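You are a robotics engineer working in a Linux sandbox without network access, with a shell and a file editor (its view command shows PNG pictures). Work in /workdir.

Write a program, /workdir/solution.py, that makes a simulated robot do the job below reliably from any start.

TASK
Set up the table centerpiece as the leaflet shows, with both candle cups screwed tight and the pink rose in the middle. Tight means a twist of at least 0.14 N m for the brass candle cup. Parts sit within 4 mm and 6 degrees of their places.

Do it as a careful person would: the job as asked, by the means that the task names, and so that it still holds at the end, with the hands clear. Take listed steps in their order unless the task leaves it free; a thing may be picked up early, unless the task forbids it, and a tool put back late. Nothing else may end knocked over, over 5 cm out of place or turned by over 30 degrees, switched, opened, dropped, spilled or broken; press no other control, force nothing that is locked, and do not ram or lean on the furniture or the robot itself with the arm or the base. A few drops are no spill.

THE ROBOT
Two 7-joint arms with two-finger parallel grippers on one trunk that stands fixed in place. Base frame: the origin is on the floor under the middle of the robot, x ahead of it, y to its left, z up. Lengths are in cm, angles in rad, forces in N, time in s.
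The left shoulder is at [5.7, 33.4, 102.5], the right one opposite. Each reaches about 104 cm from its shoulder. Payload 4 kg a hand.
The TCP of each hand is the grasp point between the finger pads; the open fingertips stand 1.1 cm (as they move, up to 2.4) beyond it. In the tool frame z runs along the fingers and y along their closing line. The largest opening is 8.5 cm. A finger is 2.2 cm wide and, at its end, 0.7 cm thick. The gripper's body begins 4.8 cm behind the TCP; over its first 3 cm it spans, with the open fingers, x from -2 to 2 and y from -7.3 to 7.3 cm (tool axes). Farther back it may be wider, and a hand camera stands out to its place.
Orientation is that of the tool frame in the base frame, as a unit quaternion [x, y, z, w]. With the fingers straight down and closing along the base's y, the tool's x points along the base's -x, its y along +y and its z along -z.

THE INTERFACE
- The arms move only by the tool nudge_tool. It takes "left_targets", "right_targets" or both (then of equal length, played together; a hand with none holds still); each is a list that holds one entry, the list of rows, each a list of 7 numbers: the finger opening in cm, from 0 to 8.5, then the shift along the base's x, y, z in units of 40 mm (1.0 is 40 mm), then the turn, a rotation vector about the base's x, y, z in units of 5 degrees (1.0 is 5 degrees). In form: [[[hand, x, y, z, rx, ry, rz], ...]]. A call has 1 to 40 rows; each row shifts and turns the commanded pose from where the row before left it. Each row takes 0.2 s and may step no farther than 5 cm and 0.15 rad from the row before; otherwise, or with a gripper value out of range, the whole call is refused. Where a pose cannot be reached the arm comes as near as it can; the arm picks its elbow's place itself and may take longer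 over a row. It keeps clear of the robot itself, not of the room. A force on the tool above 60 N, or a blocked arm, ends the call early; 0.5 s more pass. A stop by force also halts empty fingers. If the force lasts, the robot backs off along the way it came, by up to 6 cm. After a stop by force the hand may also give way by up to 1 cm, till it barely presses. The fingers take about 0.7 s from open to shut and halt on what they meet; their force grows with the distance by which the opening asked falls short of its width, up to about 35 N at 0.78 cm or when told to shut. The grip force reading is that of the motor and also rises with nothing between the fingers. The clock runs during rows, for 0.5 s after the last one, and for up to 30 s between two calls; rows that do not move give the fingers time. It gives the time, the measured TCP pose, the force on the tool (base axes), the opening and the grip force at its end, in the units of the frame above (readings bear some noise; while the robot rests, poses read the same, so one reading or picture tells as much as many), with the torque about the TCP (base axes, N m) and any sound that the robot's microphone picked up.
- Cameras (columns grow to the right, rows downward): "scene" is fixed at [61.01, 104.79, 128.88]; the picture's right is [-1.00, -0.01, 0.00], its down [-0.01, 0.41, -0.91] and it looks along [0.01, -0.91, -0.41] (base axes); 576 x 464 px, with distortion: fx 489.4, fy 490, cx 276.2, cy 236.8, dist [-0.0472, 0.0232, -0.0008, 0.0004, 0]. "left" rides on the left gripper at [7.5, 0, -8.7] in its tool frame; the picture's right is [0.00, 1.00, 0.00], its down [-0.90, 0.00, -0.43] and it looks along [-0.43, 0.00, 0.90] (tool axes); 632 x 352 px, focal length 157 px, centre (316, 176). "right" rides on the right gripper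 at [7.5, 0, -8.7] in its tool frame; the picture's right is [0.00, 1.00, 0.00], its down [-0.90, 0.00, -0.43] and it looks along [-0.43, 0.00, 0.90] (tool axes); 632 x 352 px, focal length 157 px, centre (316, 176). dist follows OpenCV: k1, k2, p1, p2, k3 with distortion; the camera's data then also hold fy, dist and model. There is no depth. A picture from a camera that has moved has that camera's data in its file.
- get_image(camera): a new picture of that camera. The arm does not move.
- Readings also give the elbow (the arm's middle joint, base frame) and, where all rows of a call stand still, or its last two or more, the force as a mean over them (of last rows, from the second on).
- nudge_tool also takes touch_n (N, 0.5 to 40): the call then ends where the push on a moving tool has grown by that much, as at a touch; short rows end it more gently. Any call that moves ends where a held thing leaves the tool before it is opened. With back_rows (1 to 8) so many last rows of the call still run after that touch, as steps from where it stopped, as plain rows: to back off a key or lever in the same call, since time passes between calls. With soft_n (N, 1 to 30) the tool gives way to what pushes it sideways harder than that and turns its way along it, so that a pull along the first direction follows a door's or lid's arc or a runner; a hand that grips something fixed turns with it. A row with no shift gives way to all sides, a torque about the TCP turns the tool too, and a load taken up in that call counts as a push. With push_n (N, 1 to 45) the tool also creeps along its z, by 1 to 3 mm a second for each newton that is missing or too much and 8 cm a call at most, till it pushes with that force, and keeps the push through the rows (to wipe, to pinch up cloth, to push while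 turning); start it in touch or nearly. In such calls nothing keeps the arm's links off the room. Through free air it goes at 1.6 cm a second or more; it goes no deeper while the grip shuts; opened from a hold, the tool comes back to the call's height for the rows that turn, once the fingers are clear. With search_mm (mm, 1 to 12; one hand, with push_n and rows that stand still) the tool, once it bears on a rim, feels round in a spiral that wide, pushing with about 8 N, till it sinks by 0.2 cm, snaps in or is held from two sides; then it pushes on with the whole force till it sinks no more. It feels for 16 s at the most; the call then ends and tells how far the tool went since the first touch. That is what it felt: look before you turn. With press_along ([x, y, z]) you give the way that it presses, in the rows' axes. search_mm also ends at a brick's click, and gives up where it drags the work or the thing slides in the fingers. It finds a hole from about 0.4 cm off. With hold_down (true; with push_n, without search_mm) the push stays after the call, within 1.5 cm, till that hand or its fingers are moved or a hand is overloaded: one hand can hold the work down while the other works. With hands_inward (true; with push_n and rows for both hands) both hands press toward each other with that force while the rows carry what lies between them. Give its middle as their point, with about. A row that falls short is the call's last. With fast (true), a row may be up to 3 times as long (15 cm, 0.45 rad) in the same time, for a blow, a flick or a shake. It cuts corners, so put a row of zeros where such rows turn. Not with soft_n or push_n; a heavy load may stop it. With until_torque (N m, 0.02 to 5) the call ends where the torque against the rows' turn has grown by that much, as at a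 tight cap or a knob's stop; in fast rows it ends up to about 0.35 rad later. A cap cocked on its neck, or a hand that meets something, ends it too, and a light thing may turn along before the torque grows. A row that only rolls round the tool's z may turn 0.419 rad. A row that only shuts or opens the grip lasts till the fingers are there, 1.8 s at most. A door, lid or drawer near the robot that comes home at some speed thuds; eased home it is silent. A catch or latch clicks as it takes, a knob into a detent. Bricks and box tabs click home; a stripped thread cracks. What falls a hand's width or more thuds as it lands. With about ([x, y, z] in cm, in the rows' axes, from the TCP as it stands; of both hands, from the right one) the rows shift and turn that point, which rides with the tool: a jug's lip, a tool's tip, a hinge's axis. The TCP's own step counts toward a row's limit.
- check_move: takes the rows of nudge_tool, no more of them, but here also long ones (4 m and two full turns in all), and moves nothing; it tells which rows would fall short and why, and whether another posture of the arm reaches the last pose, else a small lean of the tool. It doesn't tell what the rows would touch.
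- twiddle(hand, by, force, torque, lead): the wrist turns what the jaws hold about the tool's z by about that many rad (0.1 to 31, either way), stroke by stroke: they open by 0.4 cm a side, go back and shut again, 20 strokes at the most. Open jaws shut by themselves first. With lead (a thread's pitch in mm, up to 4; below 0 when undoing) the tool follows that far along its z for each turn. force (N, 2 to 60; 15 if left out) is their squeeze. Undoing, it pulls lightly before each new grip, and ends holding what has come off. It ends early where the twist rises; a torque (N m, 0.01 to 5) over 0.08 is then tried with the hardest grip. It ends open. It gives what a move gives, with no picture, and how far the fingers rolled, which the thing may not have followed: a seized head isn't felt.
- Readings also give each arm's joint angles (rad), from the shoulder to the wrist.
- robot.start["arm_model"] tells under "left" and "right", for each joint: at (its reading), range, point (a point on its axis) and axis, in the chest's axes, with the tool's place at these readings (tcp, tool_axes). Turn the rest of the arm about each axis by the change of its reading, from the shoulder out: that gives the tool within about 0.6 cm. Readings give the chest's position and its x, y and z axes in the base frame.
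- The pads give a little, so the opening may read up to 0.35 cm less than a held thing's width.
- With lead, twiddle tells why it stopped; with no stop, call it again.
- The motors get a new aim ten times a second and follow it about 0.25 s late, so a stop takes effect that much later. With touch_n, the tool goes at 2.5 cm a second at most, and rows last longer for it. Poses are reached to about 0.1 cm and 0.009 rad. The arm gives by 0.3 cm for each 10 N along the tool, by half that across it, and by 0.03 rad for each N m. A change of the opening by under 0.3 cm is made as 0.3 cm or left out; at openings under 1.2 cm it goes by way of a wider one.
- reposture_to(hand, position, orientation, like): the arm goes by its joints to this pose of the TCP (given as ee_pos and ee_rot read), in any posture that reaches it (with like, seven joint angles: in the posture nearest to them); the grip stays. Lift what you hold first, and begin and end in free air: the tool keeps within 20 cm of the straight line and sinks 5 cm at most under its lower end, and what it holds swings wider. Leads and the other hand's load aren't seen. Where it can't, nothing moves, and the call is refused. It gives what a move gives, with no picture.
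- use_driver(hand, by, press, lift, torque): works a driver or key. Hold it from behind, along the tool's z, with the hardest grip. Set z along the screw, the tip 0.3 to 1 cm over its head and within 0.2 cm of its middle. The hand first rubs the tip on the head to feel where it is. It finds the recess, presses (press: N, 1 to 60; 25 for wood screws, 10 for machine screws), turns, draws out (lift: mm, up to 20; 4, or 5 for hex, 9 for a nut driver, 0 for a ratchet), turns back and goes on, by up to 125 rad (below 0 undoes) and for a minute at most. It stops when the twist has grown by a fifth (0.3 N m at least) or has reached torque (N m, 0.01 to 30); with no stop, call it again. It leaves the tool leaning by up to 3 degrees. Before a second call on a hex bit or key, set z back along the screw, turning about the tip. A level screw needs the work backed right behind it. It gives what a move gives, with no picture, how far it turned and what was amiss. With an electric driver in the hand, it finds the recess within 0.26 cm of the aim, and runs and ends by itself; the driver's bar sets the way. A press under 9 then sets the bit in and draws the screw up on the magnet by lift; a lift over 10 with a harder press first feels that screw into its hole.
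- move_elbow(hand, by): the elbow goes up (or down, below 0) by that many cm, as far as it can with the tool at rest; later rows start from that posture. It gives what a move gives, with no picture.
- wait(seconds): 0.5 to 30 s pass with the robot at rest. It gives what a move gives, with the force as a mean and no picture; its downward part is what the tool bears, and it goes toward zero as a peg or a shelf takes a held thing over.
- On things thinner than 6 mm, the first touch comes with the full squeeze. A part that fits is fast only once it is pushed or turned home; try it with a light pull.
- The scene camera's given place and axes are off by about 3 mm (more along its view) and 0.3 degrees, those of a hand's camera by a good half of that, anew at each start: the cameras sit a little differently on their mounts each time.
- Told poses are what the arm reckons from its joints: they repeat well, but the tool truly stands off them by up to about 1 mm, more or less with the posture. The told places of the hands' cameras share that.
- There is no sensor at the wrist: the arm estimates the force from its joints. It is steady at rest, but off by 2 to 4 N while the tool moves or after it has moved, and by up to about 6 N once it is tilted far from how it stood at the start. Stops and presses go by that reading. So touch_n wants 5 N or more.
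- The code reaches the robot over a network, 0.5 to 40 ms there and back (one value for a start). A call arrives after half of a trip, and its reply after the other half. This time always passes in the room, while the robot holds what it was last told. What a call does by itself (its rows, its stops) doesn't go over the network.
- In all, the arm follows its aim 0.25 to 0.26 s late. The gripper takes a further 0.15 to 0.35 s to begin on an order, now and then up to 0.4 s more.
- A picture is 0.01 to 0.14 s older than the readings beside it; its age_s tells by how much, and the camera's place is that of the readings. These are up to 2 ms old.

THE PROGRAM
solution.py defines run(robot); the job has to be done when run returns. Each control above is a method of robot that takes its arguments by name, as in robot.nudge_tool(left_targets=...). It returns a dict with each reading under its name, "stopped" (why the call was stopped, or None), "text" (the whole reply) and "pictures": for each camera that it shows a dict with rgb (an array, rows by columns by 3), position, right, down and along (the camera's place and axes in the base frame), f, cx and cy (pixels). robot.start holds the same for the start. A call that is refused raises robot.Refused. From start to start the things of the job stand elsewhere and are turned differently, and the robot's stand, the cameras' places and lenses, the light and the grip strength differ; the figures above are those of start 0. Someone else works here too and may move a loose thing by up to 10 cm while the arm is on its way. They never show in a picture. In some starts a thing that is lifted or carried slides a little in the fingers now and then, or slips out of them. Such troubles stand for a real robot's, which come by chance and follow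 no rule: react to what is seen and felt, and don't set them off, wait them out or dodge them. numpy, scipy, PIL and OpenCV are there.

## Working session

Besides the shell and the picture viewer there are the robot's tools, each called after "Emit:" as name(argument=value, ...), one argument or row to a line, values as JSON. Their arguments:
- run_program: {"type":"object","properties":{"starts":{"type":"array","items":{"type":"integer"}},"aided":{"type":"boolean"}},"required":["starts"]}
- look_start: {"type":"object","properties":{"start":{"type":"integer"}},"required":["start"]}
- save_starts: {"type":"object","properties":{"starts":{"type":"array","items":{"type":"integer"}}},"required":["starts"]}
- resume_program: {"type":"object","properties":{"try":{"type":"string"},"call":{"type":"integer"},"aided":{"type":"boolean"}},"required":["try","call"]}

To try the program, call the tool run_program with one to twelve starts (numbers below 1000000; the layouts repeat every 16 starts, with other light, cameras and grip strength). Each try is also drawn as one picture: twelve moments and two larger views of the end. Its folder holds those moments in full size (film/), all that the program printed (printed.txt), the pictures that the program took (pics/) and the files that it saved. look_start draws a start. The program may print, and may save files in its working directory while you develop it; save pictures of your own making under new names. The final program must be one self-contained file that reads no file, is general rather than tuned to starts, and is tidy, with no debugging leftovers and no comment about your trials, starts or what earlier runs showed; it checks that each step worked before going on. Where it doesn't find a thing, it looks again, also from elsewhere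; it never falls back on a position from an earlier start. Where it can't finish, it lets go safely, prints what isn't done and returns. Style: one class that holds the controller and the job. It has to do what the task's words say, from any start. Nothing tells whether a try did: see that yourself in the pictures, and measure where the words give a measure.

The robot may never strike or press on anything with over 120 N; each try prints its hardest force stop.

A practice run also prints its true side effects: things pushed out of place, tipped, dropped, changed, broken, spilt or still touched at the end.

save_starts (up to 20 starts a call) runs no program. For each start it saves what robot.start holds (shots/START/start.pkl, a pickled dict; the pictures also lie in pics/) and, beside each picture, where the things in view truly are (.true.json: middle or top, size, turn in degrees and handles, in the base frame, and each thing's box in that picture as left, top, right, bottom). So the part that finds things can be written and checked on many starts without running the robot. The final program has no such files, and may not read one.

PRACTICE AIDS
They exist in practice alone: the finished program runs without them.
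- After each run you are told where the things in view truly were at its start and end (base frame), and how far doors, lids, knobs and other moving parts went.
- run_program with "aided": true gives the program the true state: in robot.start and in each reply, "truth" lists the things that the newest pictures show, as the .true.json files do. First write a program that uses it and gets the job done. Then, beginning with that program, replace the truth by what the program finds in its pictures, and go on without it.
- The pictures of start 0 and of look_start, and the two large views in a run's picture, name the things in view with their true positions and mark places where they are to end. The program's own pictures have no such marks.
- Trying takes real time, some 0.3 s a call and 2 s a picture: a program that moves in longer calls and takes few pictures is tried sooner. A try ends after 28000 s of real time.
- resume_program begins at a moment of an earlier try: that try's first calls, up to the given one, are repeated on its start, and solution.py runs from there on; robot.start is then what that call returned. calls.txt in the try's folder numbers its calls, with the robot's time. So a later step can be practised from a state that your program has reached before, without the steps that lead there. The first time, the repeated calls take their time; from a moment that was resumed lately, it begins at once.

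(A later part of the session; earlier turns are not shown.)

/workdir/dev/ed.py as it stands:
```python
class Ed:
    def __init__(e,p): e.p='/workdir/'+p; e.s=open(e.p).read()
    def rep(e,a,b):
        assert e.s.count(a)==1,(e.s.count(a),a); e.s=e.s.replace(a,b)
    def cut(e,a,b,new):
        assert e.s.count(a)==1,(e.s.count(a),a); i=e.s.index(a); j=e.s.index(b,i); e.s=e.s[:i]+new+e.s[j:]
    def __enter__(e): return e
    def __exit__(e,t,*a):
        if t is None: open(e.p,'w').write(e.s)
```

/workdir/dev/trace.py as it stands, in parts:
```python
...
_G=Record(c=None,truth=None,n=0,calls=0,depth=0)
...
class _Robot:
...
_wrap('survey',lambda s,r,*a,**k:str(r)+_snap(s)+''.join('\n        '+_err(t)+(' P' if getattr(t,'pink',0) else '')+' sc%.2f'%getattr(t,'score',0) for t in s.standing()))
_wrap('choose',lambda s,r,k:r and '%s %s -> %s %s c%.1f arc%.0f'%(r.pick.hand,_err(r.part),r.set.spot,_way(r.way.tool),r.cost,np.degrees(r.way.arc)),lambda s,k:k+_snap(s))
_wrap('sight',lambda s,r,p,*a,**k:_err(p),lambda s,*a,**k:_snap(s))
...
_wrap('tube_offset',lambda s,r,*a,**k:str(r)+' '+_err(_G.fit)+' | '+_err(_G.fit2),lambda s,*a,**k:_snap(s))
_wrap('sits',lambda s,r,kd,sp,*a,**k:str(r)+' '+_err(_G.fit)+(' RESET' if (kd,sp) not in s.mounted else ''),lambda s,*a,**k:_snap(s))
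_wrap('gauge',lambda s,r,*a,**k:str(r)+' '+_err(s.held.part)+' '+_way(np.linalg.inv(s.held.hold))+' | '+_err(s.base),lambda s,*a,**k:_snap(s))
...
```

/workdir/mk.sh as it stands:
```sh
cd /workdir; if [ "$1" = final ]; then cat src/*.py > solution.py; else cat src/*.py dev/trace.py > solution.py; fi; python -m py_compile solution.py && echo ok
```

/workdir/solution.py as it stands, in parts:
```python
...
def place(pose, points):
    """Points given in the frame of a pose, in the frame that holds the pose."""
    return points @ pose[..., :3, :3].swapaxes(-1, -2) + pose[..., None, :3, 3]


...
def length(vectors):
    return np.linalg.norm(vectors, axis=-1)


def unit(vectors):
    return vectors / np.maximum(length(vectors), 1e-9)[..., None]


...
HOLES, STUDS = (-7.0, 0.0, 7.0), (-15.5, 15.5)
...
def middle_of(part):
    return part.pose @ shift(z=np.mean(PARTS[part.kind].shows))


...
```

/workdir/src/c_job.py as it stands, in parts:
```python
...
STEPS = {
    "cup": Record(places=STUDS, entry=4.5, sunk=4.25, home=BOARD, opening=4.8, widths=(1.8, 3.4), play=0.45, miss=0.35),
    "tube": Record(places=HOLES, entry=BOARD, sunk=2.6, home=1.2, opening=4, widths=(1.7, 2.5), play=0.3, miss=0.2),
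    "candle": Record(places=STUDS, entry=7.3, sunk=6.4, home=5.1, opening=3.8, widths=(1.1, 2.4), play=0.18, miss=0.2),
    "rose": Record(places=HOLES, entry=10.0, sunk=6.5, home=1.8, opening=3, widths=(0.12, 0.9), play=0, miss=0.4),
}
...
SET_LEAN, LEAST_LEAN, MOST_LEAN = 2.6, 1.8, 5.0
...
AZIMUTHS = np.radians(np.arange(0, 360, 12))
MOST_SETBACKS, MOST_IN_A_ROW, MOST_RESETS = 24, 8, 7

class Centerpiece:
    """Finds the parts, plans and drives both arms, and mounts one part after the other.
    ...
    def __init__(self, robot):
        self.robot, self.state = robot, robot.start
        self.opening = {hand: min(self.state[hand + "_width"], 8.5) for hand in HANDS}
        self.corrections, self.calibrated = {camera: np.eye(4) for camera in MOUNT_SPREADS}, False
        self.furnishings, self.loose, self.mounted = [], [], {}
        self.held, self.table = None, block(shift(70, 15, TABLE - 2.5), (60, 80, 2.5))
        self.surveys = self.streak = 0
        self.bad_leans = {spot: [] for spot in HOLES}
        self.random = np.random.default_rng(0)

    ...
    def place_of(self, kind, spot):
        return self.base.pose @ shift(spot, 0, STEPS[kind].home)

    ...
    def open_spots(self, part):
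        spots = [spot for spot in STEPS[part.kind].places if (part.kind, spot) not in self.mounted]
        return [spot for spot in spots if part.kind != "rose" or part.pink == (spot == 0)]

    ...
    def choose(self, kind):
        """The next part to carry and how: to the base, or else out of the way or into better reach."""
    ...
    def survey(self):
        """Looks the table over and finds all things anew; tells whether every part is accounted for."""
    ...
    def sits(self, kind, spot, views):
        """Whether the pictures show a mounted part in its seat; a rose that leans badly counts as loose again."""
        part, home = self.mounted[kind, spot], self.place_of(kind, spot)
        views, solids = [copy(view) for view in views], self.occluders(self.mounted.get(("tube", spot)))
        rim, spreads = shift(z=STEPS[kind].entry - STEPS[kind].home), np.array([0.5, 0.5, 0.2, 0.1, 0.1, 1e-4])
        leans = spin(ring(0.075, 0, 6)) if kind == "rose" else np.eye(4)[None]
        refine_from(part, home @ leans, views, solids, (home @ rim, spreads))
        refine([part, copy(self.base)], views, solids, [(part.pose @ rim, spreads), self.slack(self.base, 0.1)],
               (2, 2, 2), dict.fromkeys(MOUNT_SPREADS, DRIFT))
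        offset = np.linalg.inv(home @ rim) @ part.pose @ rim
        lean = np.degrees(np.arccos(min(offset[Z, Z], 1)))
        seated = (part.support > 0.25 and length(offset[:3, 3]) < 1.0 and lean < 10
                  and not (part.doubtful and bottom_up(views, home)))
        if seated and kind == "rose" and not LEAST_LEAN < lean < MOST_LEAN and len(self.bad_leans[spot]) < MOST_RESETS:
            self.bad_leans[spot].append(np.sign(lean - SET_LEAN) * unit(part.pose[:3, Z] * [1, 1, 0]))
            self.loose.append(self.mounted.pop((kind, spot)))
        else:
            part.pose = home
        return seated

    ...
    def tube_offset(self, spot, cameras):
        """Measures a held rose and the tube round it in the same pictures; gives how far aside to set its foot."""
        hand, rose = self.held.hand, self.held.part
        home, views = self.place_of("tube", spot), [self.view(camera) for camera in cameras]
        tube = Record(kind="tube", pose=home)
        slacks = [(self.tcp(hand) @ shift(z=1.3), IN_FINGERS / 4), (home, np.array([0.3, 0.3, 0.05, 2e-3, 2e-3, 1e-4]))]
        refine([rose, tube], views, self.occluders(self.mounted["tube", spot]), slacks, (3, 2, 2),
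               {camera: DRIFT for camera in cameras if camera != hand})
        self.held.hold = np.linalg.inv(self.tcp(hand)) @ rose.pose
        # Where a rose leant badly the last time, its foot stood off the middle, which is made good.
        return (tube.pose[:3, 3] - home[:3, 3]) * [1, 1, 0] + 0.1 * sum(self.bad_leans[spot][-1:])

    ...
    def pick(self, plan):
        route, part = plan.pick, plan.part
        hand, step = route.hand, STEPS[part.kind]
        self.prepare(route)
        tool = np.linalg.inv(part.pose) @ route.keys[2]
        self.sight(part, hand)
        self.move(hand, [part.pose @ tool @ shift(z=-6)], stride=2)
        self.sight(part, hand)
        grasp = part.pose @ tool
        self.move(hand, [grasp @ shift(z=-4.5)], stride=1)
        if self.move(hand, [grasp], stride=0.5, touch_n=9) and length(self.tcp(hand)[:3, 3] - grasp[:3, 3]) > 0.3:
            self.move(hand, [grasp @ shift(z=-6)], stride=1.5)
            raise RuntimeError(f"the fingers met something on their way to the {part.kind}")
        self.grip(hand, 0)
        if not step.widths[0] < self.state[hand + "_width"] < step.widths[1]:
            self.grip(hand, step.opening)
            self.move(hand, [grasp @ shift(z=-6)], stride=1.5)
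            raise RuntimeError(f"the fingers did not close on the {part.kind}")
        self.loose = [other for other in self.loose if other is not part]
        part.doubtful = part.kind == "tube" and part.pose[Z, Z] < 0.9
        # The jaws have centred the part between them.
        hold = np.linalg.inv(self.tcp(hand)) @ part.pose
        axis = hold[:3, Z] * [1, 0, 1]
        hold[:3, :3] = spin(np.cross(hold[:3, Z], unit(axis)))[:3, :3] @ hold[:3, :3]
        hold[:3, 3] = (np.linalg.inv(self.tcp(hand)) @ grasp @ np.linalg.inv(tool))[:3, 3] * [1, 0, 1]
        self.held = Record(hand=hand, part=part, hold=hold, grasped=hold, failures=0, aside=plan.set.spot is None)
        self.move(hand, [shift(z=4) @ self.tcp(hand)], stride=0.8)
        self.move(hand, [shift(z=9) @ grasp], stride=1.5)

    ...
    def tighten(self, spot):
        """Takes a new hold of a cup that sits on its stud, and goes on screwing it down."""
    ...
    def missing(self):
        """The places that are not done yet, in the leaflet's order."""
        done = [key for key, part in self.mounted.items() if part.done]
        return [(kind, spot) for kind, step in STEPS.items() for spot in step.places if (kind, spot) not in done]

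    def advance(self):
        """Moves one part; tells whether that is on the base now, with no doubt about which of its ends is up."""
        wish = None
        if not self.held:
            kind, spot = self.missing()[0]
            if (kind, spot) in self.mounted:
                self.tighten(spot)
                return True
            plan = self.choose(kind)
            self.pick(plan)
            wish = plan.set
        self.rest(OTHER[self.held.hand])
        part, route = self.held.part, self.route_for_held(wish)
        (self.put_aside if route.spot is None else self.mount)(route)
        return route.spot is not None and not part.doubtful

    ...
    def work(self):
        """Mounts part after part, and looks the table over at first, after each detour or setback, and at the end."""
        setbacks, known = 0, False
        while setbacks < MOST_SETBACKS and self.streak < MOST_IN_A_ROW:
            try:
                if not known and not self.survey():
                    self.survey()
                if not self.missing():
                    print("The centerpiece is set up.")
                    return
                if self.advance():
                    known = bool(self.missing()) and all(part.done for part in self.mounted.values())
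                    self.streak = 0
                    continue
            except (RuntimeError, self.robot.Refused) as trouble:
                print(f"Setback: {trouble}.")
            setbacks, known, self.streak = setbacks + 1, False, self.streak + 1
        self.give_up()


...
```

```bash
cd /workdir && for r in 063_start202 064_start211; do echo == $r; grep -n "< survey\|  tube@\|  rose@\|choose\|sits False\|RESET\|< sits.*tube" runs/$r/log.txt | cut -c1-170 | head -75; done
```

```text
== 063_start202
31:1359.5 #42  < survey False
40:        rose@[59.91  6.56 84.69] t2.5 ERR[ 0.11 -0.14  0.09] -0.5 sup0.75 sc0.61
41:        rose@[64.79 11.53 84.69] t3.0 ERR[ 0.09 -0.17  0.09] 0.0 sup0.78 P sc0.58
42:        rose@[68.97 17.05 82.81] t173.4 ERR[ 0.27 -0.15 -1.79] 166.4 sup0.61 sc0.46 cpu23.7
86:1438.4 #89  < survey True
91:        tube@[69.35 17.   79.59] t0.0 ERR[ 0.05 -0.1  -0.01] 0.0 sup0.79 sc0.38
92:        tube@[59.56  6.97 79.6 ] t0.1 ERR[ 0.06 -0.13 -0.  ] 0.1 sup0.75 sc0.33
93:        tube@[64.46 11.97 79.59] t0.1 ERR[ 0.06 -0.13 -0.01] 0.1 sup0.78 sc0.30
94:        rose@[68.72 17.02 84.63] t5.0 ERR[ 0.02 -0.18  0.03] -2.0 sup0.67 sc0.43
99:        rose@[59.58  7.03 84.6 ] t0.0 ERR[-0.22  0.33 -0.  ] -3.0 sup0.65 sc0.61
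100:        rose@[64.5 12.  84.6] t0.0 ERR[-0.2  0.3 -0. ] -3.0 sup0.72 P sc0.58 cpu15.3
139:1503.8 #131  < survey False
148:        rose@[59.56  7.02 84.6 ] t0.0 ERR[-0.24  0.32 -0.  ] -3.0 sup0.70 sc0.61
149:        rose@[64.49 12.   84.6 ] t0.0 ERR[-0.21  0.3  -0.  ] -3.0 sup0.74 P sc0.58 cpu14.4
188:1567.3 #173  < survey False
197:        rose@[59.54  7.03 84.59] t0.0 ERR[-0.26  0.33 -0.01] -3.0 sup0.67 sc0.61
198:        rose@[64.47 12.01 84.59] t0.0 ERR[-0.23  0.31 -0.01] -3.0 sup0.72 P sc0.58 cpu14.1
199:1567.3 #173  > choose tube
200:1567.3 #173  ! choose RuntimeError('no tube is in sight') 
239:1630.5 #215  < survey False
248:        rose@[59.55  7.04 84.61] t0.0 ERR[-0.25  0.34  0.01] -3.0 sup0.70 sc0.61
249:        rose@[64.48 12.02 84.61] t0.0 ERR[-0.22  0.32  0.01] -3.0 sup0.70 P sc0.58 cpu14.0
293:1701.3 #262  < survey False
302:        rose@[59.54  7.03 84.59] t0.0 ERR[-0.26  0.33 -0.01] -3.0 sup0.72 sc0.61
303:        rose@[64.46 12.01 84.59] t0.0 ERR[-0.24  0.31 -0.01] -3.0 sup0.71 P sc0.58 cpu14.5
304:1701.3 #262  > choose tube
305:1701.3 #262  ! choose RuntimeError('no tube is in sight') 
344:1766.7 #304  < survey False
349:        rose@[68.78 17.02 84.65] t5.6 ERR[ 0.08 -0.18  0.05] -1.4 sup0.60 sc0.44
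354:        rose@[59.61  7.04 84.59] t0.0 ERR[-0.19  0.34 -0.01] -3.0 sup0.68 sc0.61
355:        rose@[64.53 12.02 84.59] t0.0 ERR[-0.17  0.32 -0.01] -3.0 sup0.71 P sc0.58 cpu13.9
397:1832.0 #349  < survey False
402:        rose@[68.96 17.04 82.82] t173.6 ERR[ 0.26 -0.16 -1.78] 166.6 sup0.55 sc0.45
407:        rose@[59.58  7.04 84.59] t0.0 ERR[-0.22  0.34 -0.01] -3.0 sup0.68 sc0.61
408:        rose@[64.5  12.02 84.59] t0.0 ERR[-0.2   0.32 -0.01] -3.0 sup0.72 P sc0.58 cpu14.5
409:1832.0 #349  > choose tube
410:1832.0 #349  ! choose RuntimeError('no tube is in sight') 
452:1900.9 #394  < survey False
457:        rose@[68.75 17.02 84.65] t5.9 ERR[ 0.05 -0.18  0.05] -1.1 sup0.66 sc0.42
462:        rose@[59.55  7.05 84.59] t0.0 ERR[-0.25  0.35 -0.01] -3.0 sup0.71 sc0.61
463:        rose@[64.47 12.03 84.59] t0.0 ERR[-0.23  0.33 -0.01] -3.0 sup0.75 P sc0.58 cpu14.8
502:1968.0 #436  < survey False
507:        rose@[68.79 17.02 84.66] t5.6 ERR[ 0.09 -0.18  0.06] -1.4 sup0.64 sc0.46
512:        rose@[59.58  7.04 84.58] t0.0 ERR[-0.22  0.34 -0.02] -3.0 sup0.73 sc0.61
513:        rose@[64.51 12.02 84.58] t0.0 ERR[-0.19  0.32 -0.02] -3.0 sup0.73 P sc0.58 cpu13.6
514:1968.0 #436  > choose tube
515:1968.0 #436  ! choose RuntimeError('no tube is in sight') 
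554:2032.5 #478  < survey False
559:        rose@[68.99 17.03 82.79] t173.4 ERR[ 0.29 -0.17 -1.81] 166.4 sup0.59 sc0.44
564:        rose@[59.59  7.01 84.57] t0.0 ERR[-0.21  0.31 -0.03] -3.0 sup0.72 sc0.61
565:        rose@[64.51 11.99 84.57] t0.0 ERR[-0.19  0.29 -0.03] -3.0 sup0.74 P sc0.58 cpu13.9
604:2097.1 #520  < survey False
613:        rose@[59.56  7.04 84.59] t0.0 ERR[-0.24  0.34 -0.01] -3.0 sup0.64 sc0.61
614:        rose@[64.48 12.01 84.59] t0.0 ERR[-0.22  0.31 -0.01] -3.0 sup0.69 P sc0.58 cpu14.6
615:2097.1 #520  > choose tube
616:2097.1 #520  ! choose RuntimeError('no tube is in sight') 
== 064_start211
31:1464.4 #42  < survey False
38:        tube@[60.71  7.32 79.6 ] t0.1 ERR[ 0.01  0.12 -0.  ] 0.1 sup0.85 sc0.37
39:        tube@[65.8  12.19 79.6 ] t0.0 ERR[ 0.1   0.19 -0.  ] 0.0 sup0.87 sc0.30
42:        rose@[ 63.98 -15.56  75.16] t83.6 ERR[-0.22 -0.16 -0.04] -0.4 sup0.73 sc0.88
43:        rose@[66.29 12.39 84.67] t4.1 ERR[0.09 0.09 0.07] 0.1 sup0.81 P sc0.55
44:        rose@[71.06 16.36 84.68] t2.6 ERR[0.06 0.06 0.08] -0.4 sup0.70 sc0.54 cpu25.7
84:1540.0 #84   < sits True tube@[60.74  7.33 79.41] t0.6 ERR[ 0.04  0.13 -0.19] 0.6 sup0.89 cpu0.6
85:1540.0 #84  < survey False
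90:        rose@[ 64.07 -15.53  75.15] t83.6 ERR[-0.13 -0.13 -0.05] -0.4 sup0.69 sc0.83
93:        tube@[60.69  7.32 79.6 ] t0.0 ERR[-0.01  0.12 -0.  ] 0.0 sup0.89 sc0.37
94:        tube@[65.8 12.1 79.6] t0.0 ERR[ 0.1  0.1 -0. ] 0.0 sup0.87 sc0.30
97:        rose@[65.8 12.1 84.6] t0.0 ERR[-0.4 -0.2 -0. ] -4.0 sup0.75 P sc0.55
98:        rose@[70.91 16.88 84.6 ] t0.0 ERR[-0.09  0.58 -0.  ] -3.0 sup0.60 sc0.54 cpu15.7
138:1608.1 #126   < sits True tube@[60.75  7.3  79.43] t1.7 ERR[ 0.05  0.1  -0.17] 1.7 sup0.87 cpu0.6
139:1608.1 #126  < survey False
144:        rose@[ 64.33 -15.25  75.19] t83.8 ERR[ 0.13  0.15 -0.01] -0.2 sup0.84 sc0.84
147:        tube@[60.67  7.35 79.59] t0.0 ERR[-0.03  0.15 -0.01] 0.0 sup0.87 sc0.37
148:        tube@[65.79 12.13 79.59] t0.0 ERR[ 0.09  0.13 -0.01] 0.0 sup0.87 sc0.30
151:        rose@[65.79 12.13 84.59] t0.0 ERR[-0.41 -0.17 -0.01] -4.0 sup0.76 P sc0.55
152:        rose@[70.9  16.91 84.59] t0.0 ERR[-0.1   0.61 -0.01] -3.0 sup0.68 sc0.54 cpu14.2
192:1673.5 #168   < sits True tube@[60.75  7.29 79.44] t1.5 ERR[ 0.05  0.09 -0.16] 1.5 sup0.86 cpu0.6
193:1673.5 #168  < survey False
198:        rose@[ 63.75 -15.8   75.15] t83.6 ERR[-0.45 -0.4  -0.05] -0.4 sup0.68 sc0.84
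201:        tube@[60.68  7.33 79.59] t0.0 ERR[-0.02  0.13 -0.01] 0.0 sup0.86 sc0.37
202:        tube@[65.8  12.11 79.59] t0.0 ERR[ 0.1   0.11 -0.01] 0.0 sup0.87 sc0.30
205:        rose@[65.8  12.11 84.59] t0.0 ERR[-0.4  -0.19 -0.01] -4.0 sup0.76 P sc0.55
206:        rose@[70.91 16.89 84.59] t0.0 ERR[-0.09  0.59 -0.01] -3.0 sup0.66 sc0.54 cpu14.9
207:1673.5 #168  > choose tube
208:1673.5 #168  ! choose RuntimeError('no tube is in sight') 
248:1739.1 #210   < sits True tube@[60.71  7.36 79.38] t0.4 ERR[ 0.01  0.16 -0.22] 0.4 sup0.89 cpu0.6
249:1739.1 #210  < survey True
254:        tube@[70.88 16.89 79.59] t0.0 ERR[-0.02  0.09 -0.01] 0.0 sup0.76 sc0.31
255:        rose@[ 64.41 -15.16  75.19] t83.9 ERR[ 0.21  0.24 -0.01] -0.1 sup0.83 sc0.83
258:        tube@[60.69  7.36 79.6 ] t0.0 ERR[-0.01  0.16  0.  ] 0.0 sup0.89 sc0.37
259:        tube@[65.8  12.14 79.6 ] t0.0 ERR[0.1  0.14 0.  ] 0.0 sup0.87 sc0.30
262:        rose@[65.8  12.14 84.6 ] t0.0 ERR[-0.4  -0.16  0.  ] -4.0 sup0.76 P sc0.55
263:        rose@[70.92 16.92 84.6 ] t0.0 ERR[-0.08  0.62  0.  ] -3.0 sup0.69 sc0.54 cpu15.1
264:1739.1 #210  > choose tube
265:1739.1 #210  ! choose RuntimeError('no tube can be brought to its place') 
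308:1810.0 #255   < sits True tube@[60.74  7.32 79.55] t1.4 ERR[ 0.04  0.12 -0.05] 1.4 sup0.86 cpu0.6
309:1810.0 #255  < survey False
314:        rose@[ 64.38 -15.24  75.19] t83.9 ERR[ 0.18  0.16 -0.01] -0.1 sup0.83 sc0.83
317:        tube@[60.68  7.32 79.59] t0.0 ERR[-0.02  0.12 -0.01] 0.0 sup0.86 sc0.37
318:        tube@[65.79 12.1  79.59] t0.0 ERR[ 0.09  0.1  -0.01] 0.0 sup0.87 sc0.30
321:        rose@[65.79 12.1  84.59] t0.0 ERR[-0.41 -0.2  -0.01] -4.0 sup0.76 P sc0.55
322:        rose@[70.9  16.88 84.59] t0.0 ERR[-0.1   0.58 -0.01] -3.0 sup0.67 sc0.54 cpu15.0
362:1875.2 #297   < sits True tube@[60.75  7.34 79.41] t1.0 ERR[ 0.05  0.14 -0.19] 1.0 sup0.88 cpu0.6
363:1875.2 #297  < survey True
368:        tube@[70.93 16.89 79.59] t0.0 ERR[ 0.03  0.09 -0.01] 0.0 sup0.79 sc0.31
369:        rose@[ 63.98 -15.58  75.19] t83.9 ERR[-0.22 -0.18 -0.01] -0.1 sup0.69 sc0.82
372:        tube@[60.71  7.32 79.59] t0.0 ERR[ 0.01  0.12 -0.01] 0.0 sup0.88 sc0.37
373:        tube@[65.83 12.1  79.59] t0.0 ERR[ 0.13  0.1  -0.01] 0.0 sup0.87 sc0.30
376:        rose@[65.83 12.1  84.59] t0.0 ERR[-0.37 -0.2  -0.01] -4.0 sup0.76 P sc0.55
377:        rose@[70.94 16.88 84.59] t0.0 ERR[-0.06  0.58 -0.01] -3.0 sup0.66 sc0.54 cpu13.6
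378:1875.2 #297  > choose tube
379:1875.2 #297  < choose left tube@[70.93 16.89 79.59] t0.0 ERR[ 0.03  0.09 -0.01] 0.0 sup0.79 -> 7.0 h4.7 t60 c17.1 arc0 cpu0.2
458:1951.9 #353   < sits True tube@[70.82 16.93 79.43] t0.3 ERR[ 0.02  0.23 -0.17] 0.3 sup0.73 cpu0.2
459:1951.9 #353  > choose rose
460:1951.9 #353  < choose right rose@[ 63.98 -15.58  75.19] t83.9 ERR[-0.22 -0.18 -0.01] -0.1 sup0.69 -> -7.0 h6.9 t84 c11.2 arc0 cpu0.4
532:2027.5 #406   < sits True rose@[61.31  7.14 84.6 ] t6.8 ERR[ 0.11  0.04 -0.  ] -0.2 sup0.77 RESET cpu0.5
533:2027.5 #406  > choose rose
534:2027.5 #406  < choose right rose@[61.31  7.14 84.6 ] t6.8 ERR[ 0.11  0.04 -0.  ] -0.2 sup0.77 -> -7.0 h12.0 t84 c3.1 arc0 cpu2.4
628:2144.2 #489   < sits True rose@[70.75 16.29 84.64] t6.6 ERR[0.05 0.09 0.04] -0.4 sup0.62 RESET cpu2.3
635:2144.2 #489  < survey True
640:        rose@[70.74 16.25 84.65] t6.4 ERR[0.04 0.05 0.05] -0.6 sup0.74 sc0.54
643:        tube@[60.69  7.31 79.61] t0.0 ERR[-0.01  0.11  0.01] 0.0 sup0.88 sc0.37
644:        tube@[65.8  12.09 79.61] t0.0 ERR[0.1  0.09 0.01] 0.0 sup0.87 sc0.30
647:        rose@[65.8  12.09 84.61] t0.0 ERR[-0.4  -0.21  0.01] -4.0 sup0.70 P sc0.55
648:        tube@[70.91 16.88 79.61] t0.0 ERR[0.11 0.18 0.01] 0.0 sup0.73 sc0.31
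649:        rose@[60.69  7.31 84.61] t0.0 ERR[-0.51  0.01  0.01] -3.0 sup0.71 sc0.82 cpu14.2
650:2144.2 #489  > choose rose
651:2144.2 #489  < choose left rose@[70.74 16.25 84.65] t6.4 ERR[0.04 0.05 0.05] -0.6 sup0.74 -> 7.0 h12.0 t84 c1.3 arc0 cpu1.8
716:2212.7 #533   < sits True rose@[71.26 16.52 84.59] t6.4 ERR[ 0.06  0.12 -0.01] -0.6 sup0.68 RESET cpu0.5
717:2212.7 #533  > choose rose
718:2212.7 #533  < choose left rose@[71.26 16.52 84.59] t6.4 ERR[ 0.06  0.12 -0.01] -0.6 sup0.68 -> 7.0 h12.0 t84 c1.1 arc0 cpu2.6
```

```bash
cd /workdir && grep -n "def find(self" -A20 src/c_job.py; grep -n "def choose" -A12 src/c_job.py; ls runs | tail -5
```

```text
581:    def find(self, kind, wanted, views):
582-        """Up to a number of loose parts of one kind that the pictures bear out."""
583-        known, found = [thing for thing in self.standing() if thing.kind == kind], []
584-        solids = [solid for thing in self.furnishings + known for solid in solids_of(thing)]
585-        solids.append(block(shift(z=-0.6) @ self.table.pose, self.table.half))
586-        # A known part may lean in its seat, so that the space round it is left out too.
587-        solids += [drum(thing.pose, 1.8, 0, PARTS[kind].drums[0][2]) for thing in known]
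588-        for part in find_parts(views, kind, wanted + 1, solids):
589-            self.stand(part)
590-            refine([part], views, self.occluders(), [self.slack(part)], (4, 3, 2, 2))
591-            if len(found) < wanted:
592-                self.orient(part, views)
593-            twin = any(distance(solids_of(other)[0], middle_of(part)[:3, 3]) < 0.7 for other in known + found)
594-            if part.score > 0.3 and part.support > 0.35 and part.score + part.support > 0.9 and not twin:
595-                part.pink = kind == "rose" and seen_share(views, "pink", head_points(part.pose)) > 0.25
596-                found.append(part)
597-        return sorted(found, key=lambda part: -part.score)[:wanted]
598-
599-    def orient(self, part, views):
600-        """Settles which way round a fallen part lies."""
601-        middle = middle_of(part)
336:    def choose(self, kind):
337-        """The next part to carry and how: to the base, or else out of the way or into better reach."""
338-        parts = [part for part in self.loose if part.kind == kind and self.open_spots(part)]
339-        if not parts:
340-            raise RuntimeError(f"no {kind} is in sight")
341-        # A part that stands badly in a seat is put right before any other comes.
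342-        seats = np.array([self.place_of(kind, spot)[:3, 3] for spot in STEPS[kind].places])
343-        parts = [part for part in parts if length(seats - part.pose[:3, 3]).min() < 1.5][:1] or parts
344-        spots = sorted({spot for part in parts for spot in self.open_spots(part)})
345-        targets = [(self.place_of(kind, spot), spot) for spot in spots]
346-        plans = self.plans(parts, targets)
347-        if plans:
348-            # The part whose best plan is the most awkward goes first, while there is the most room.
060_start211
061_start211
062_start202
063_start202
064_start211
```

```bash
cd /workdir/dev && python - <<'E'
from ed import Ed
with Ed('src/c_job.py') as e:
    e.rep('MOST_SETBACKS, MOST_IN_A_ROW, MOST_RESETS = 24, 8, 7','MOST_SETBACKS, MOST_IN_A_ROW = 30, 8')
    e.rep('self.bad_leans = {spot: [] for spot in HOLES}','self.bad_leans = {spot: np.zeros(3) for spot in HOLES}')
    e.rep('''if (part.kind, spot) not in self.mounted]
        return [spot for spot in spots if part.kind''','''if self.mounted.get((part.kind, spot), part) is part]
        return [spot for spot in spots if part.kind''')
    e.rep('''    def choose(self, kind):
        """The next part to carry and how: to the base, or else out of the way or into better reach."""
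        parts = [part for part in self.loose if part.kind == kind and self.open_spots(part)]
        if not parts:
            raise RuntimeError(f"no {kind} is in sight")
        # A part that stands badly in a seat is put right before any other comes.
        seats = np.array([self.place_of(kind, spot)[:3, 3] for spot in STEPS[kind].places])
        parts = [part for part in parts if length(seats - part.pose[:3, 3]).min() < 1.5][:1] or parts
''','''    def choose(self, kind, parts):
        """The next thing to carry and how: one of some parts to the base, or else something to a better place."""
        parts = [part for part in parts if part.kind == kind and self.open_spots(part)]
        if not parts:
            raise RuntimeError(f"no {kind} is in sight")
''')
    e.rep('''a rose that leans badly counts as loose again."""''','''a rose that leans badly there is not done."""''')
    e.rep('''        if seated and kind == "rose" and not LEAST_LEAN < lean < MOST_LEAN and len(self.bad_leans[spot]) < MOST_RESETS:
            self.bad_leans[spot].append(np.sign(lean - SET_LEAN) * unit(part.pose[:3, Z] * [1, 1, 0]))
            self.loose.append(self.mounted.pop((kind, spot)))
        else:
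            part.pose = home
''','''        if seated and kind == "rose" and not (part.done and LEAST_LEAN < lean < MOST_LEAN):
            part.done, self.bad_leans[spot] = False, np.sign(lean - SET_LEAN) * unit(part.pose[:3, Z] * [1, 1, 0])
        else:
            part.pose = home
''')
    e.rep('0.1 * sum(self.bad_leans[spot][-1:])','0.1 * self.bad_leans[spot]')
    e.rep('''        self.loose = [other for other in self.loose if other is not part]
''','''        self.loose = [other for other in self.loose if other is not part]
        self.mounted = {key: other for key, other in self.mounted.items() if other is not part}
''')
    e.rep('''        """Moves one part; tells whether that is on the base now, with no doubt about which of its ends is up."""
        wish = None
        if not self.held:
            kind, spot = self.missing()[0]
            if (kind, spot) in self.mounted:
                self.tighten(spot)
                return True
            plan = self.choose(kind)
''','''        """Works on one part; tells whether that is done now, with no doubt about which of its ends is up."""
        wish = None
        if not self.held:
            # What is on the base but not right yet is seen to before anything else comes.
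            kind, spot = min(self.missing(), key=lambda key: key not in self.mounted)
            seated = self.mounted.get((kind, spot))
            if seated and kind == "cup":
                self.tighten(spot)
                return seated.done
            plan = self.choose(kind, [seated] if seated else self.loose)
''')
    e.rep('return route.spot is not None and not part.doubtful','return route.spot is not None and part.done and not part.doubtful')
    e.rep('''                    known = bool(self.missing()) and all(part.done for part in self.mounted.values())
                    self.streak = 0
''','''                    known, self.streak = bool(self.missing()), 0
''')
E
sed -i "s/_wrap('choose',lambda s,r,k:/_wrap('choose',lambda s,r,k,p:/; s/lambda s,k:k+_snap(s))/lambda s,k,p:k+_snap(s))/; s/(' RESET' if (kd,sp) not in s.mounted else '')/(' RESET' if kd=='rose' and not s.mounted[kd,sp].done else '')/" trace.py
cat > ex24.py <<'E'

def run(robot):
    _G.c=c=Centerpiece(_Robot(robot));c.surveys=0
    c.survey()
    roses=[p for p in c.loose if p.kind=='rose']
    for kind,step in STEPS.items():
        for spot in step.places:
            home=c.place_of(kind,spot)
            if kind!='rose' or any(length(middle_of(p)[:2,3]-home[:2,3])<1.6 for p in roses):
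                c.mounted[kind,spot]=Record(kind=kind,pose=home,done=True,doubtful=False,turns=3,pink=kind=='rose' and spot==0)
    print(list(c.mounted))
    try: c.work()
    except Exception: print(_tb.format_exc()[-900:])
    finally:
        _pk.dump(_G.pics,open('views.pkl','wb'))
        print('t=%.0f calls=%d'%(c.state['time'],_G.calls))
E
cd .. && grep -n "RESET\|'choose'" dev/trace.py | cut -c1-260; awk 'length>120' src/*.py; sh mk.sh && cat dev/ex24.py >> solution.py
```

```text
65:_wrap('choose',lambda s,r,k,p:r and '%s %s -> %s %s c%.1f arc%.0f'%(r.pick.hand,_err(r.part),r.set.spot,_way(r.way.tool),r.cost,np.degrees(r.way.arc)),lambda s,k,p:k+_snap(s))
71:_wrap('sits',lambda s,r,kd,sp,*a,**k:str(r)+' '+_err(_G.fit)+(' RESET' if kd=='rose' and not s.mounted[kd,sp].done else ''),lambda s,*a,**k:_snap(s))
ok
```

Emit:
resume_program(
  try="059_start202",
  call=791,
  aided=true,
)

```text
start 202: the program ran to its end; ended at 1574 s after 181 calls; force stops 0; side effects: none; picture: runs/065_start202/film.png
truly, at the start (base frame, cm): centerpiece base middle [64.3, 12.0, 76.2], turned -135.0 degrees; glass tube vase middle [74.3, 49.4, 78.4], turned 178.0 degrees; white silk rose middle [29.5, 1.0, 74.8], turned 137.0 degrees; glass tube vase middle [83.7, 12.4, 78.4], turned -154.0 degrees; pink silk rose middle [60.9, -8.5, 75.2], turned -5.0 degrees; glass tube vase middle [96.9, 31.0, 78.4], turned 165.0 degrees; white silk rose middle [47.6, -1.2, 82.8], turned 103.0 degrees; red taper candle middle [90.5, 24.7, 82.7], turned -135.0 degrees; red taper candle middle [51.6, -14.1, 82.7], turned -135.0 degrees; brass candle cup middle [64.4, 39.5, 75.8], turned 135.0 degrees; brass candle cup middle [40.1, 12.9, 75.8], turned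 -159.0 degrees; rose holder middle [44.2, -6.7, 75.8], turned -135.0 degrees
truly, at the end (base frame, cm): centerpiece base middle [64.4, 12.1, 76.2], turned -135.0 degrees; glass tube vase middle [59.5, 7.1, 79.6], turned 140.0 degrees; white silk rose middle [69.5, 16.7, 84.6], turned 85.0 degrees; glass tube vase middle [64.4, 12.1, 79.6], turned -158.0 degrees; pink silk rose middle [64.7, 11.7, 84.6], turned 43.0 degrees; glass tube vase middle [69.3, 17.1, 79.6], turned 173.0 degrees; white silk rose middle [59.8, 6.7, 84.6], turned 111.0 degrees; red taper candle middle [53.5, 1.1, 86.6], turned -174.0 degrees; red taper candle middle [75.3, 23.2, 86.6], turned -89.0 degrees; brass candle cup middle [53.5, 1.1, 79.5], turned 49.0 degrees; brass candle cup middle [75.3, 23.1, 79.5], turned 102.0 degrees; rose holder middle [44.2, -6.7, 75.8], turned -135.0 degrees
[('cup', -15.5), ('cup', 15.5), ('tube', -7.0), ('tube', 0.0), ('tube', 7.0), ('candle', -15.5), ('candle', 15.5), ('rose', -7.0), ('rose', 0.0), ('rose', 7.0)]
The centerpiece is set up.
t=1574 calls=181
```

Emit:
resume_program(
  try="059_start211",
  call=825,
  aided=true,
)

```text
start 211: the program ran to its end; ended at 1815 s after 266 calls; force stops 0; side effects: none; picture: runs/066_start211/film.png
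truly, at the start (base frame, cm): centerpiece base middle [65.7, 12.0, 76.2], turned -137.0 degrees; glass tube vase middle [72.6, 45.0, 78.4], turned 6.0 degrees; white silk rose middle [45.3, 4.2, 75.2], turned 13.0 degrees; glass tube vase middle [85.7, 41.0, 78.4], turned -75.0 degrees; pink silk rose middle [53.0, -20.9, 75.2], turned -117.0 degrees; glass tube vase middle [72.6, 33.8, 78.4], turned -113.0 degrees; white silk rose middle [64.5, -12.7, 75.2], turned 119.0 degrees; red taper candle middle [91.2, 22.3, 82.7], turned -135.0 degrees; red taper candle middle [51.6, -14.1, 82.7], turned -135.0 degrees; brass candle cup middle [77.8, 9.5, 75.8], turned 116.0 degrees; brass candle cup middle [48.3, 12.4, 75.8], turned -155.0 degrees; rose holder middle [44.2, -6.7, 75.8], turned -135.0 degrees
truly, at the end (base frame, cm): centerpiece base middle [65.7, 12.0, 76.2], turned -137.0 degrees; glass tube vase middle [65.7, 12.0, 79.6], turned -21.0 degrees; white silk rose middle [71.0, 16.3, 84.6], turned -54.0 degrees; glass tube vase middle [70.9, 16.8, 79.6], turned -90.0 degrees; pink silk rose middle [66.2, 12.3, 84.6], turned 19.0 degrees; glass tube vase middle [60.7, 7.2, 79.6], turned -139.0 degrees; white silk rose middle [61.2, 7.2, 84.6], turned 98.0 degrees; red taper candle middle [54.4, 1.5, 86.6], turned -152.0 degrees; red taper candle middle [77.1, 22.6, 86.6], turned -92.0 degrees; brass candle cup middle [77.1, 22.5, 79.5], turned 172.0 degrees; brass candle cup middle [54.4, 1.4, 79.5], turned -123.0 degrees; rose holder middle [44.2, -6.7, 75.8], turned -135.0 degrees
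[('cup', -15.5), ('cup', 15.5), ('tube', -7.0), ('tube', 0.0), ('tube', 7.0), ('candle', -15.5), ('candle', 15.5), ('rose', -7.0), ('rose', 0.0)]
The centerpiece is set up.
t=1814 calls=266
```

```bash
cd /workdir && for r in 065_start202 066_start211; do echo == $r; grep -n "< survey\|< choose\|< sits.*rose\|< tube_offset\|! " runs/$r/log.txt | cut -c1-190; done; cat dev/fin.py dev/scr.py dev/cupyaw.py | head -70; sh mk.sh
```

```text
== 065_start202
31:1357.5 #42  < survey False
74:1429.8 #84   < sits True rose@[59.91  6.54 84.75] t3.0 ERR[ 0.11 -0.16  0.15] -0.0 sup0.67 cpu2.5
76:1429.8 #84   < sits True rose@[64.81 11.52 84.76] t3.6 ERR[ 0.11 -0.18  0.16] 0.6 sup0.71 cpu2.4
78:1429.8 #84   < sits True rose@[68.79 17.01 84.69] t6.4 ERR[ 0.09 -0.19  0.09] -0.6 sup0.64 RESET cpu2.3
83:1429.8 #84  < survey True
99:1429.8 #84  < choose left rose@[68.79 17.01 84.69] t6.4 ERR[ 0.09 -0.19  0.09] -0.6 sup0.64 -> -7.0 h12.0 t84 c1.1 arc0 cpu1.7
151:1493.3 #120   < tube_offset [-0.15 -0.01  0.  ] rose@[69.57 16.96 86.19] t0.3 ERR[ 0.07 -0.14 -0.01] -0.7 sup0.59 | tube@[69.4  17.01 79.58] t0.0 ERR[ 0.1  -0.09 -0.02] 0.0 sup0.79 cpu0.
162:1500.8 #128   < sits True rose@[69.55 16.59 84.73] t4.3 ERR[ 0.05 -0.11  0.13] 0.3 sup0.71 cpu0.5
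205:1573.7 #181   < sits True rose@[69.6  16.56 84.74] t4.2 ERR[ 0.1  -0.14  0.14] 0.2 sup0.67 cpu2.5
207:1573.7 #181   < sits True rose@[59.9   6.57 84.73] t2.8 ERR[ 0.1  -0.13  0.13] -0.2 sup0.71 cpu2.2
209:1573.7 #181   < sits True rose@[64.81 11.55 84.73] t3.4 ERR[ 0.11 -0.15  0.13] 0.4 sup0.77 cpu2.2
214:1573.7 #181  < survey True
== 066_start211
31:1463.6 #42  < survey False
76:1537.3 #84   < sits True rose@[66.28 12.4  84.71] t4.2 ERR[0.08 0.1  0.11] 0.2 sup0.74 cpu2.3
78:1537.3 #84   < sits True rose@[71.06 16.39 84.68] t3.6 ERR[0.06 0.09 0.08] 0.6 sup0.60 cpu2.1
85:1537.3 #84  < survey True
101:1537.3 #84  < choose right rose@[ 63.87 -15.65  75.13] t83.4 ERR[-0.33 -0.25 -0.07] -0.6 sup0.68 -> 7.0 h6.9 t84 c10.9 arc0 cpu0.3
152:1597.5 #119   < tube_offset [0.06 0.02 0.  ] rose@[60.64  7.39 89.37] t0.3 ERR[ 0.04 -0.01 -0.03] 0.3 sup0.63 | tube@[60.71  7.36 79.59] t0.0 ERR[ 0.01  0.16 -0.01] 0.0 sup0.89 cpu0.2
163:1605.3 #127   < sits True rose@[61.27  7.05 84.58] t6.6 ERR[ 0.07  0.05 -0.02] -0.4 sup0.74 RESET cpu0.5
201:1672.1 #175   < sits True rose@[61.22  7.16 84.68] t6.8 ERR[0.02 0.16 0.08] -0.2 sup0.70 RESET cpu2.4
203:1672.1 #175   < sits True rose@[66.25 12.39 84.7 ] t4.5 ERR[0.05 0.09 0.1 ] 0.5 sup0.71 cpu2.1
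205:1672.1 #175   < sits True rose@[71.03 16.4  84.69] t3.4 ERR[0.03 0.1  0.09] 0.4 sup0.66 cpu2.1
210:1672.1 #175  < survey True
226:1672.1 #175  < choose right rose@[61.22  7.16 84.68] t6.8 ERR[0.02 0.16 0.08] -0.2 sup0.70 -> 7.0 h12.0 t84 c3.1 arc0 cpu2.3
277:1738.0 #210   < tube_offset [0.18 0.04 0.  ] rose@[60.67  7.32 86.12] t0.3 ERR[0.07 0.02 0.02] -0.7 sup0.55 | tube@[60.75  7.43 79.58] t0.0 ERR[ 0.05  0.23 -0.02] 0.0 sup0.83 cpu0.2
288:1746.1 #218   < sits True rose@[61.26  7.24 84.64] t2.9 ERR[0.06 0.04 0.04] -0.1 sup0.76 cpu0.4
326:1814.5 #266   < sits True rose@[61.25  7.27 84.69] t2.6 ERR[0.05 0.07 0.09] -0.4 sup0.68 cpu2.4
328:1814.5 #266   < sits True rose@[66.28 12.36 84.69] t4.5 ERR[0.08 0.06 0.09] 0.5 sup0.72 cpu2.2
330:1814.5 #266   < sits True rose@[71.07 16.35 84.68] t3.2 ERR[0.07 0.05 0.08] 0.2 sup0.64 cpu2.1
335:1814.5 #266  < survey True
# final truth tilts, and the program's own lean estimates
import pickle,glob,sys,re
for d in sorted(glob.glob('/workdir/runs/%s_*'%sys.argv[1])):
    P=pickle.load(open(d+'/views.pkl','rb'));T={}
    for p in P[-16:]:
        for u in p.get('truth') or []: T[u['name'],tuple(round(x) for x in u['centre'])]=u
    log=open(d+'/log.txt').read()
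    print(d[-11:],[(k[0][:5],u['tilt']) for k,u in T.items() if u['tilt']>0],'sets',len(re.findall(r'> mount',log)),'aside',len(re.findall('> put_aside',log)), 'leans',' '.join('%s/%.0f'%(a,float(a)-float(b)) for a,b in re.findall(r'< sits \w+ rose@\[[^]]*\] t([\d.]+) ERR\[[^]]*\] (-?[\d.]+)',log)))
# force statistics while screwing
import glob,re,sys,numpy as np
for d in sorted(sum([glob.glob('/workdir/runs/%s_*'%a) for a in sys.argv[1:]],[])):
    try: L=open(d+'/log.txt').read().split('\n')
    except OSError: continue
    out=[]
    for i,l in enumerate(L):
        if '> screw' in l:
            j=next((k for k in range(i,len(L)) if '< screw' in L[k] or '! screw' in L[k]),None)
            if j is None: continue
            def F(x): return np.array(re.search(r'F \[([^]]*)\]',x)[1].split(),float)
            rows=[x for x in L[i:j] if ' F [' in x]
            f=np.array([F(x) for x in rows]);w=np.array([float(re.search(r' w([\d.]+)',x)[1]) for x in rows])
            pre=[x for x in L[:i] if ' F [' in x]
            z=lambda x: float(re.search(r'\[([^]]*)\] w',x)[1].split()[2])
            st=[x for x in pre[-6:] if 'stopped' in x]
            out.append('%s z%+.0f/%+.0f o%+.0f xy%.0f d%.2f%s'%(L[j].split('turns')[-1].split()[0] if 'turns' in L[j] else 'ERR',f[:,2].min(),f[:,2].max(),f[w>3.5,2].max() if (w>3.5).any() else 0,np.linalg.norm(f[:,:2],axis=1).max(),(z(st[0])-z(pre[-1])) if st else 0,'S' if 'search' in pre[-1] else ''))
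    if out: print(d[-12:],' | '.join(out))
# true yaw of each cup just before and after it is screwed down (aided runs)
import pickle,glob,sys,re
import numpy as np
for d in sorted(glob.glob('/workdir/runs/%s_*'%sys.argv[1])):
    P={p['n']:p for p in pickle.load(open(d+'/views.pkl','rb'))};L=open(d+'/log.txt').read().split('\n');out=[]
    for i,l in enumerate(L):
        if '> screw' in l:
            j=next(k for k in range(i,len(L)) if '< screw' in L[k] or '! screw' in L[k])
            a=[int(x.split('pic')[1].split()[0]) for x in L[:i] if ' pic ' in x][-3:];b=[int(x.split('pic')[1].split()[0]) for x in L[j:] if ' pic ' in x][:3]
            xy=np.array([float(x) for x in re.search(r'\[([^]]*)\]',L[i-1]).group(1).split()][:2])
            def yaw(ns):
                T=[u for n in ns for u in P[n]['truth'] or []]
                u=min([u for u in T if 'cup' in u['name']],key=lambda u:np.linalg.norm(u['centre'][:2]-xy))
                return u['yaw']-[u for u in T if 'base' in u['name']][0]['yaw']
            last=[(re.search(r'T \[([^]]*)\]',x).group(1).split()[2],(re.search(r'row (\d+)',x) or [0,'-'])[1]) for x in L[j-3:j] if ' T [' in x]
            out.append('%+4.0f turns%s %s'%((yaw(a)-yaw(b)+180)%360-180,L[j].split('turns')[-1].split()[0],' '.join('%s/r%s'%t for t in last)))
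    print(d[-11:],' || '.join(out))
ok
```

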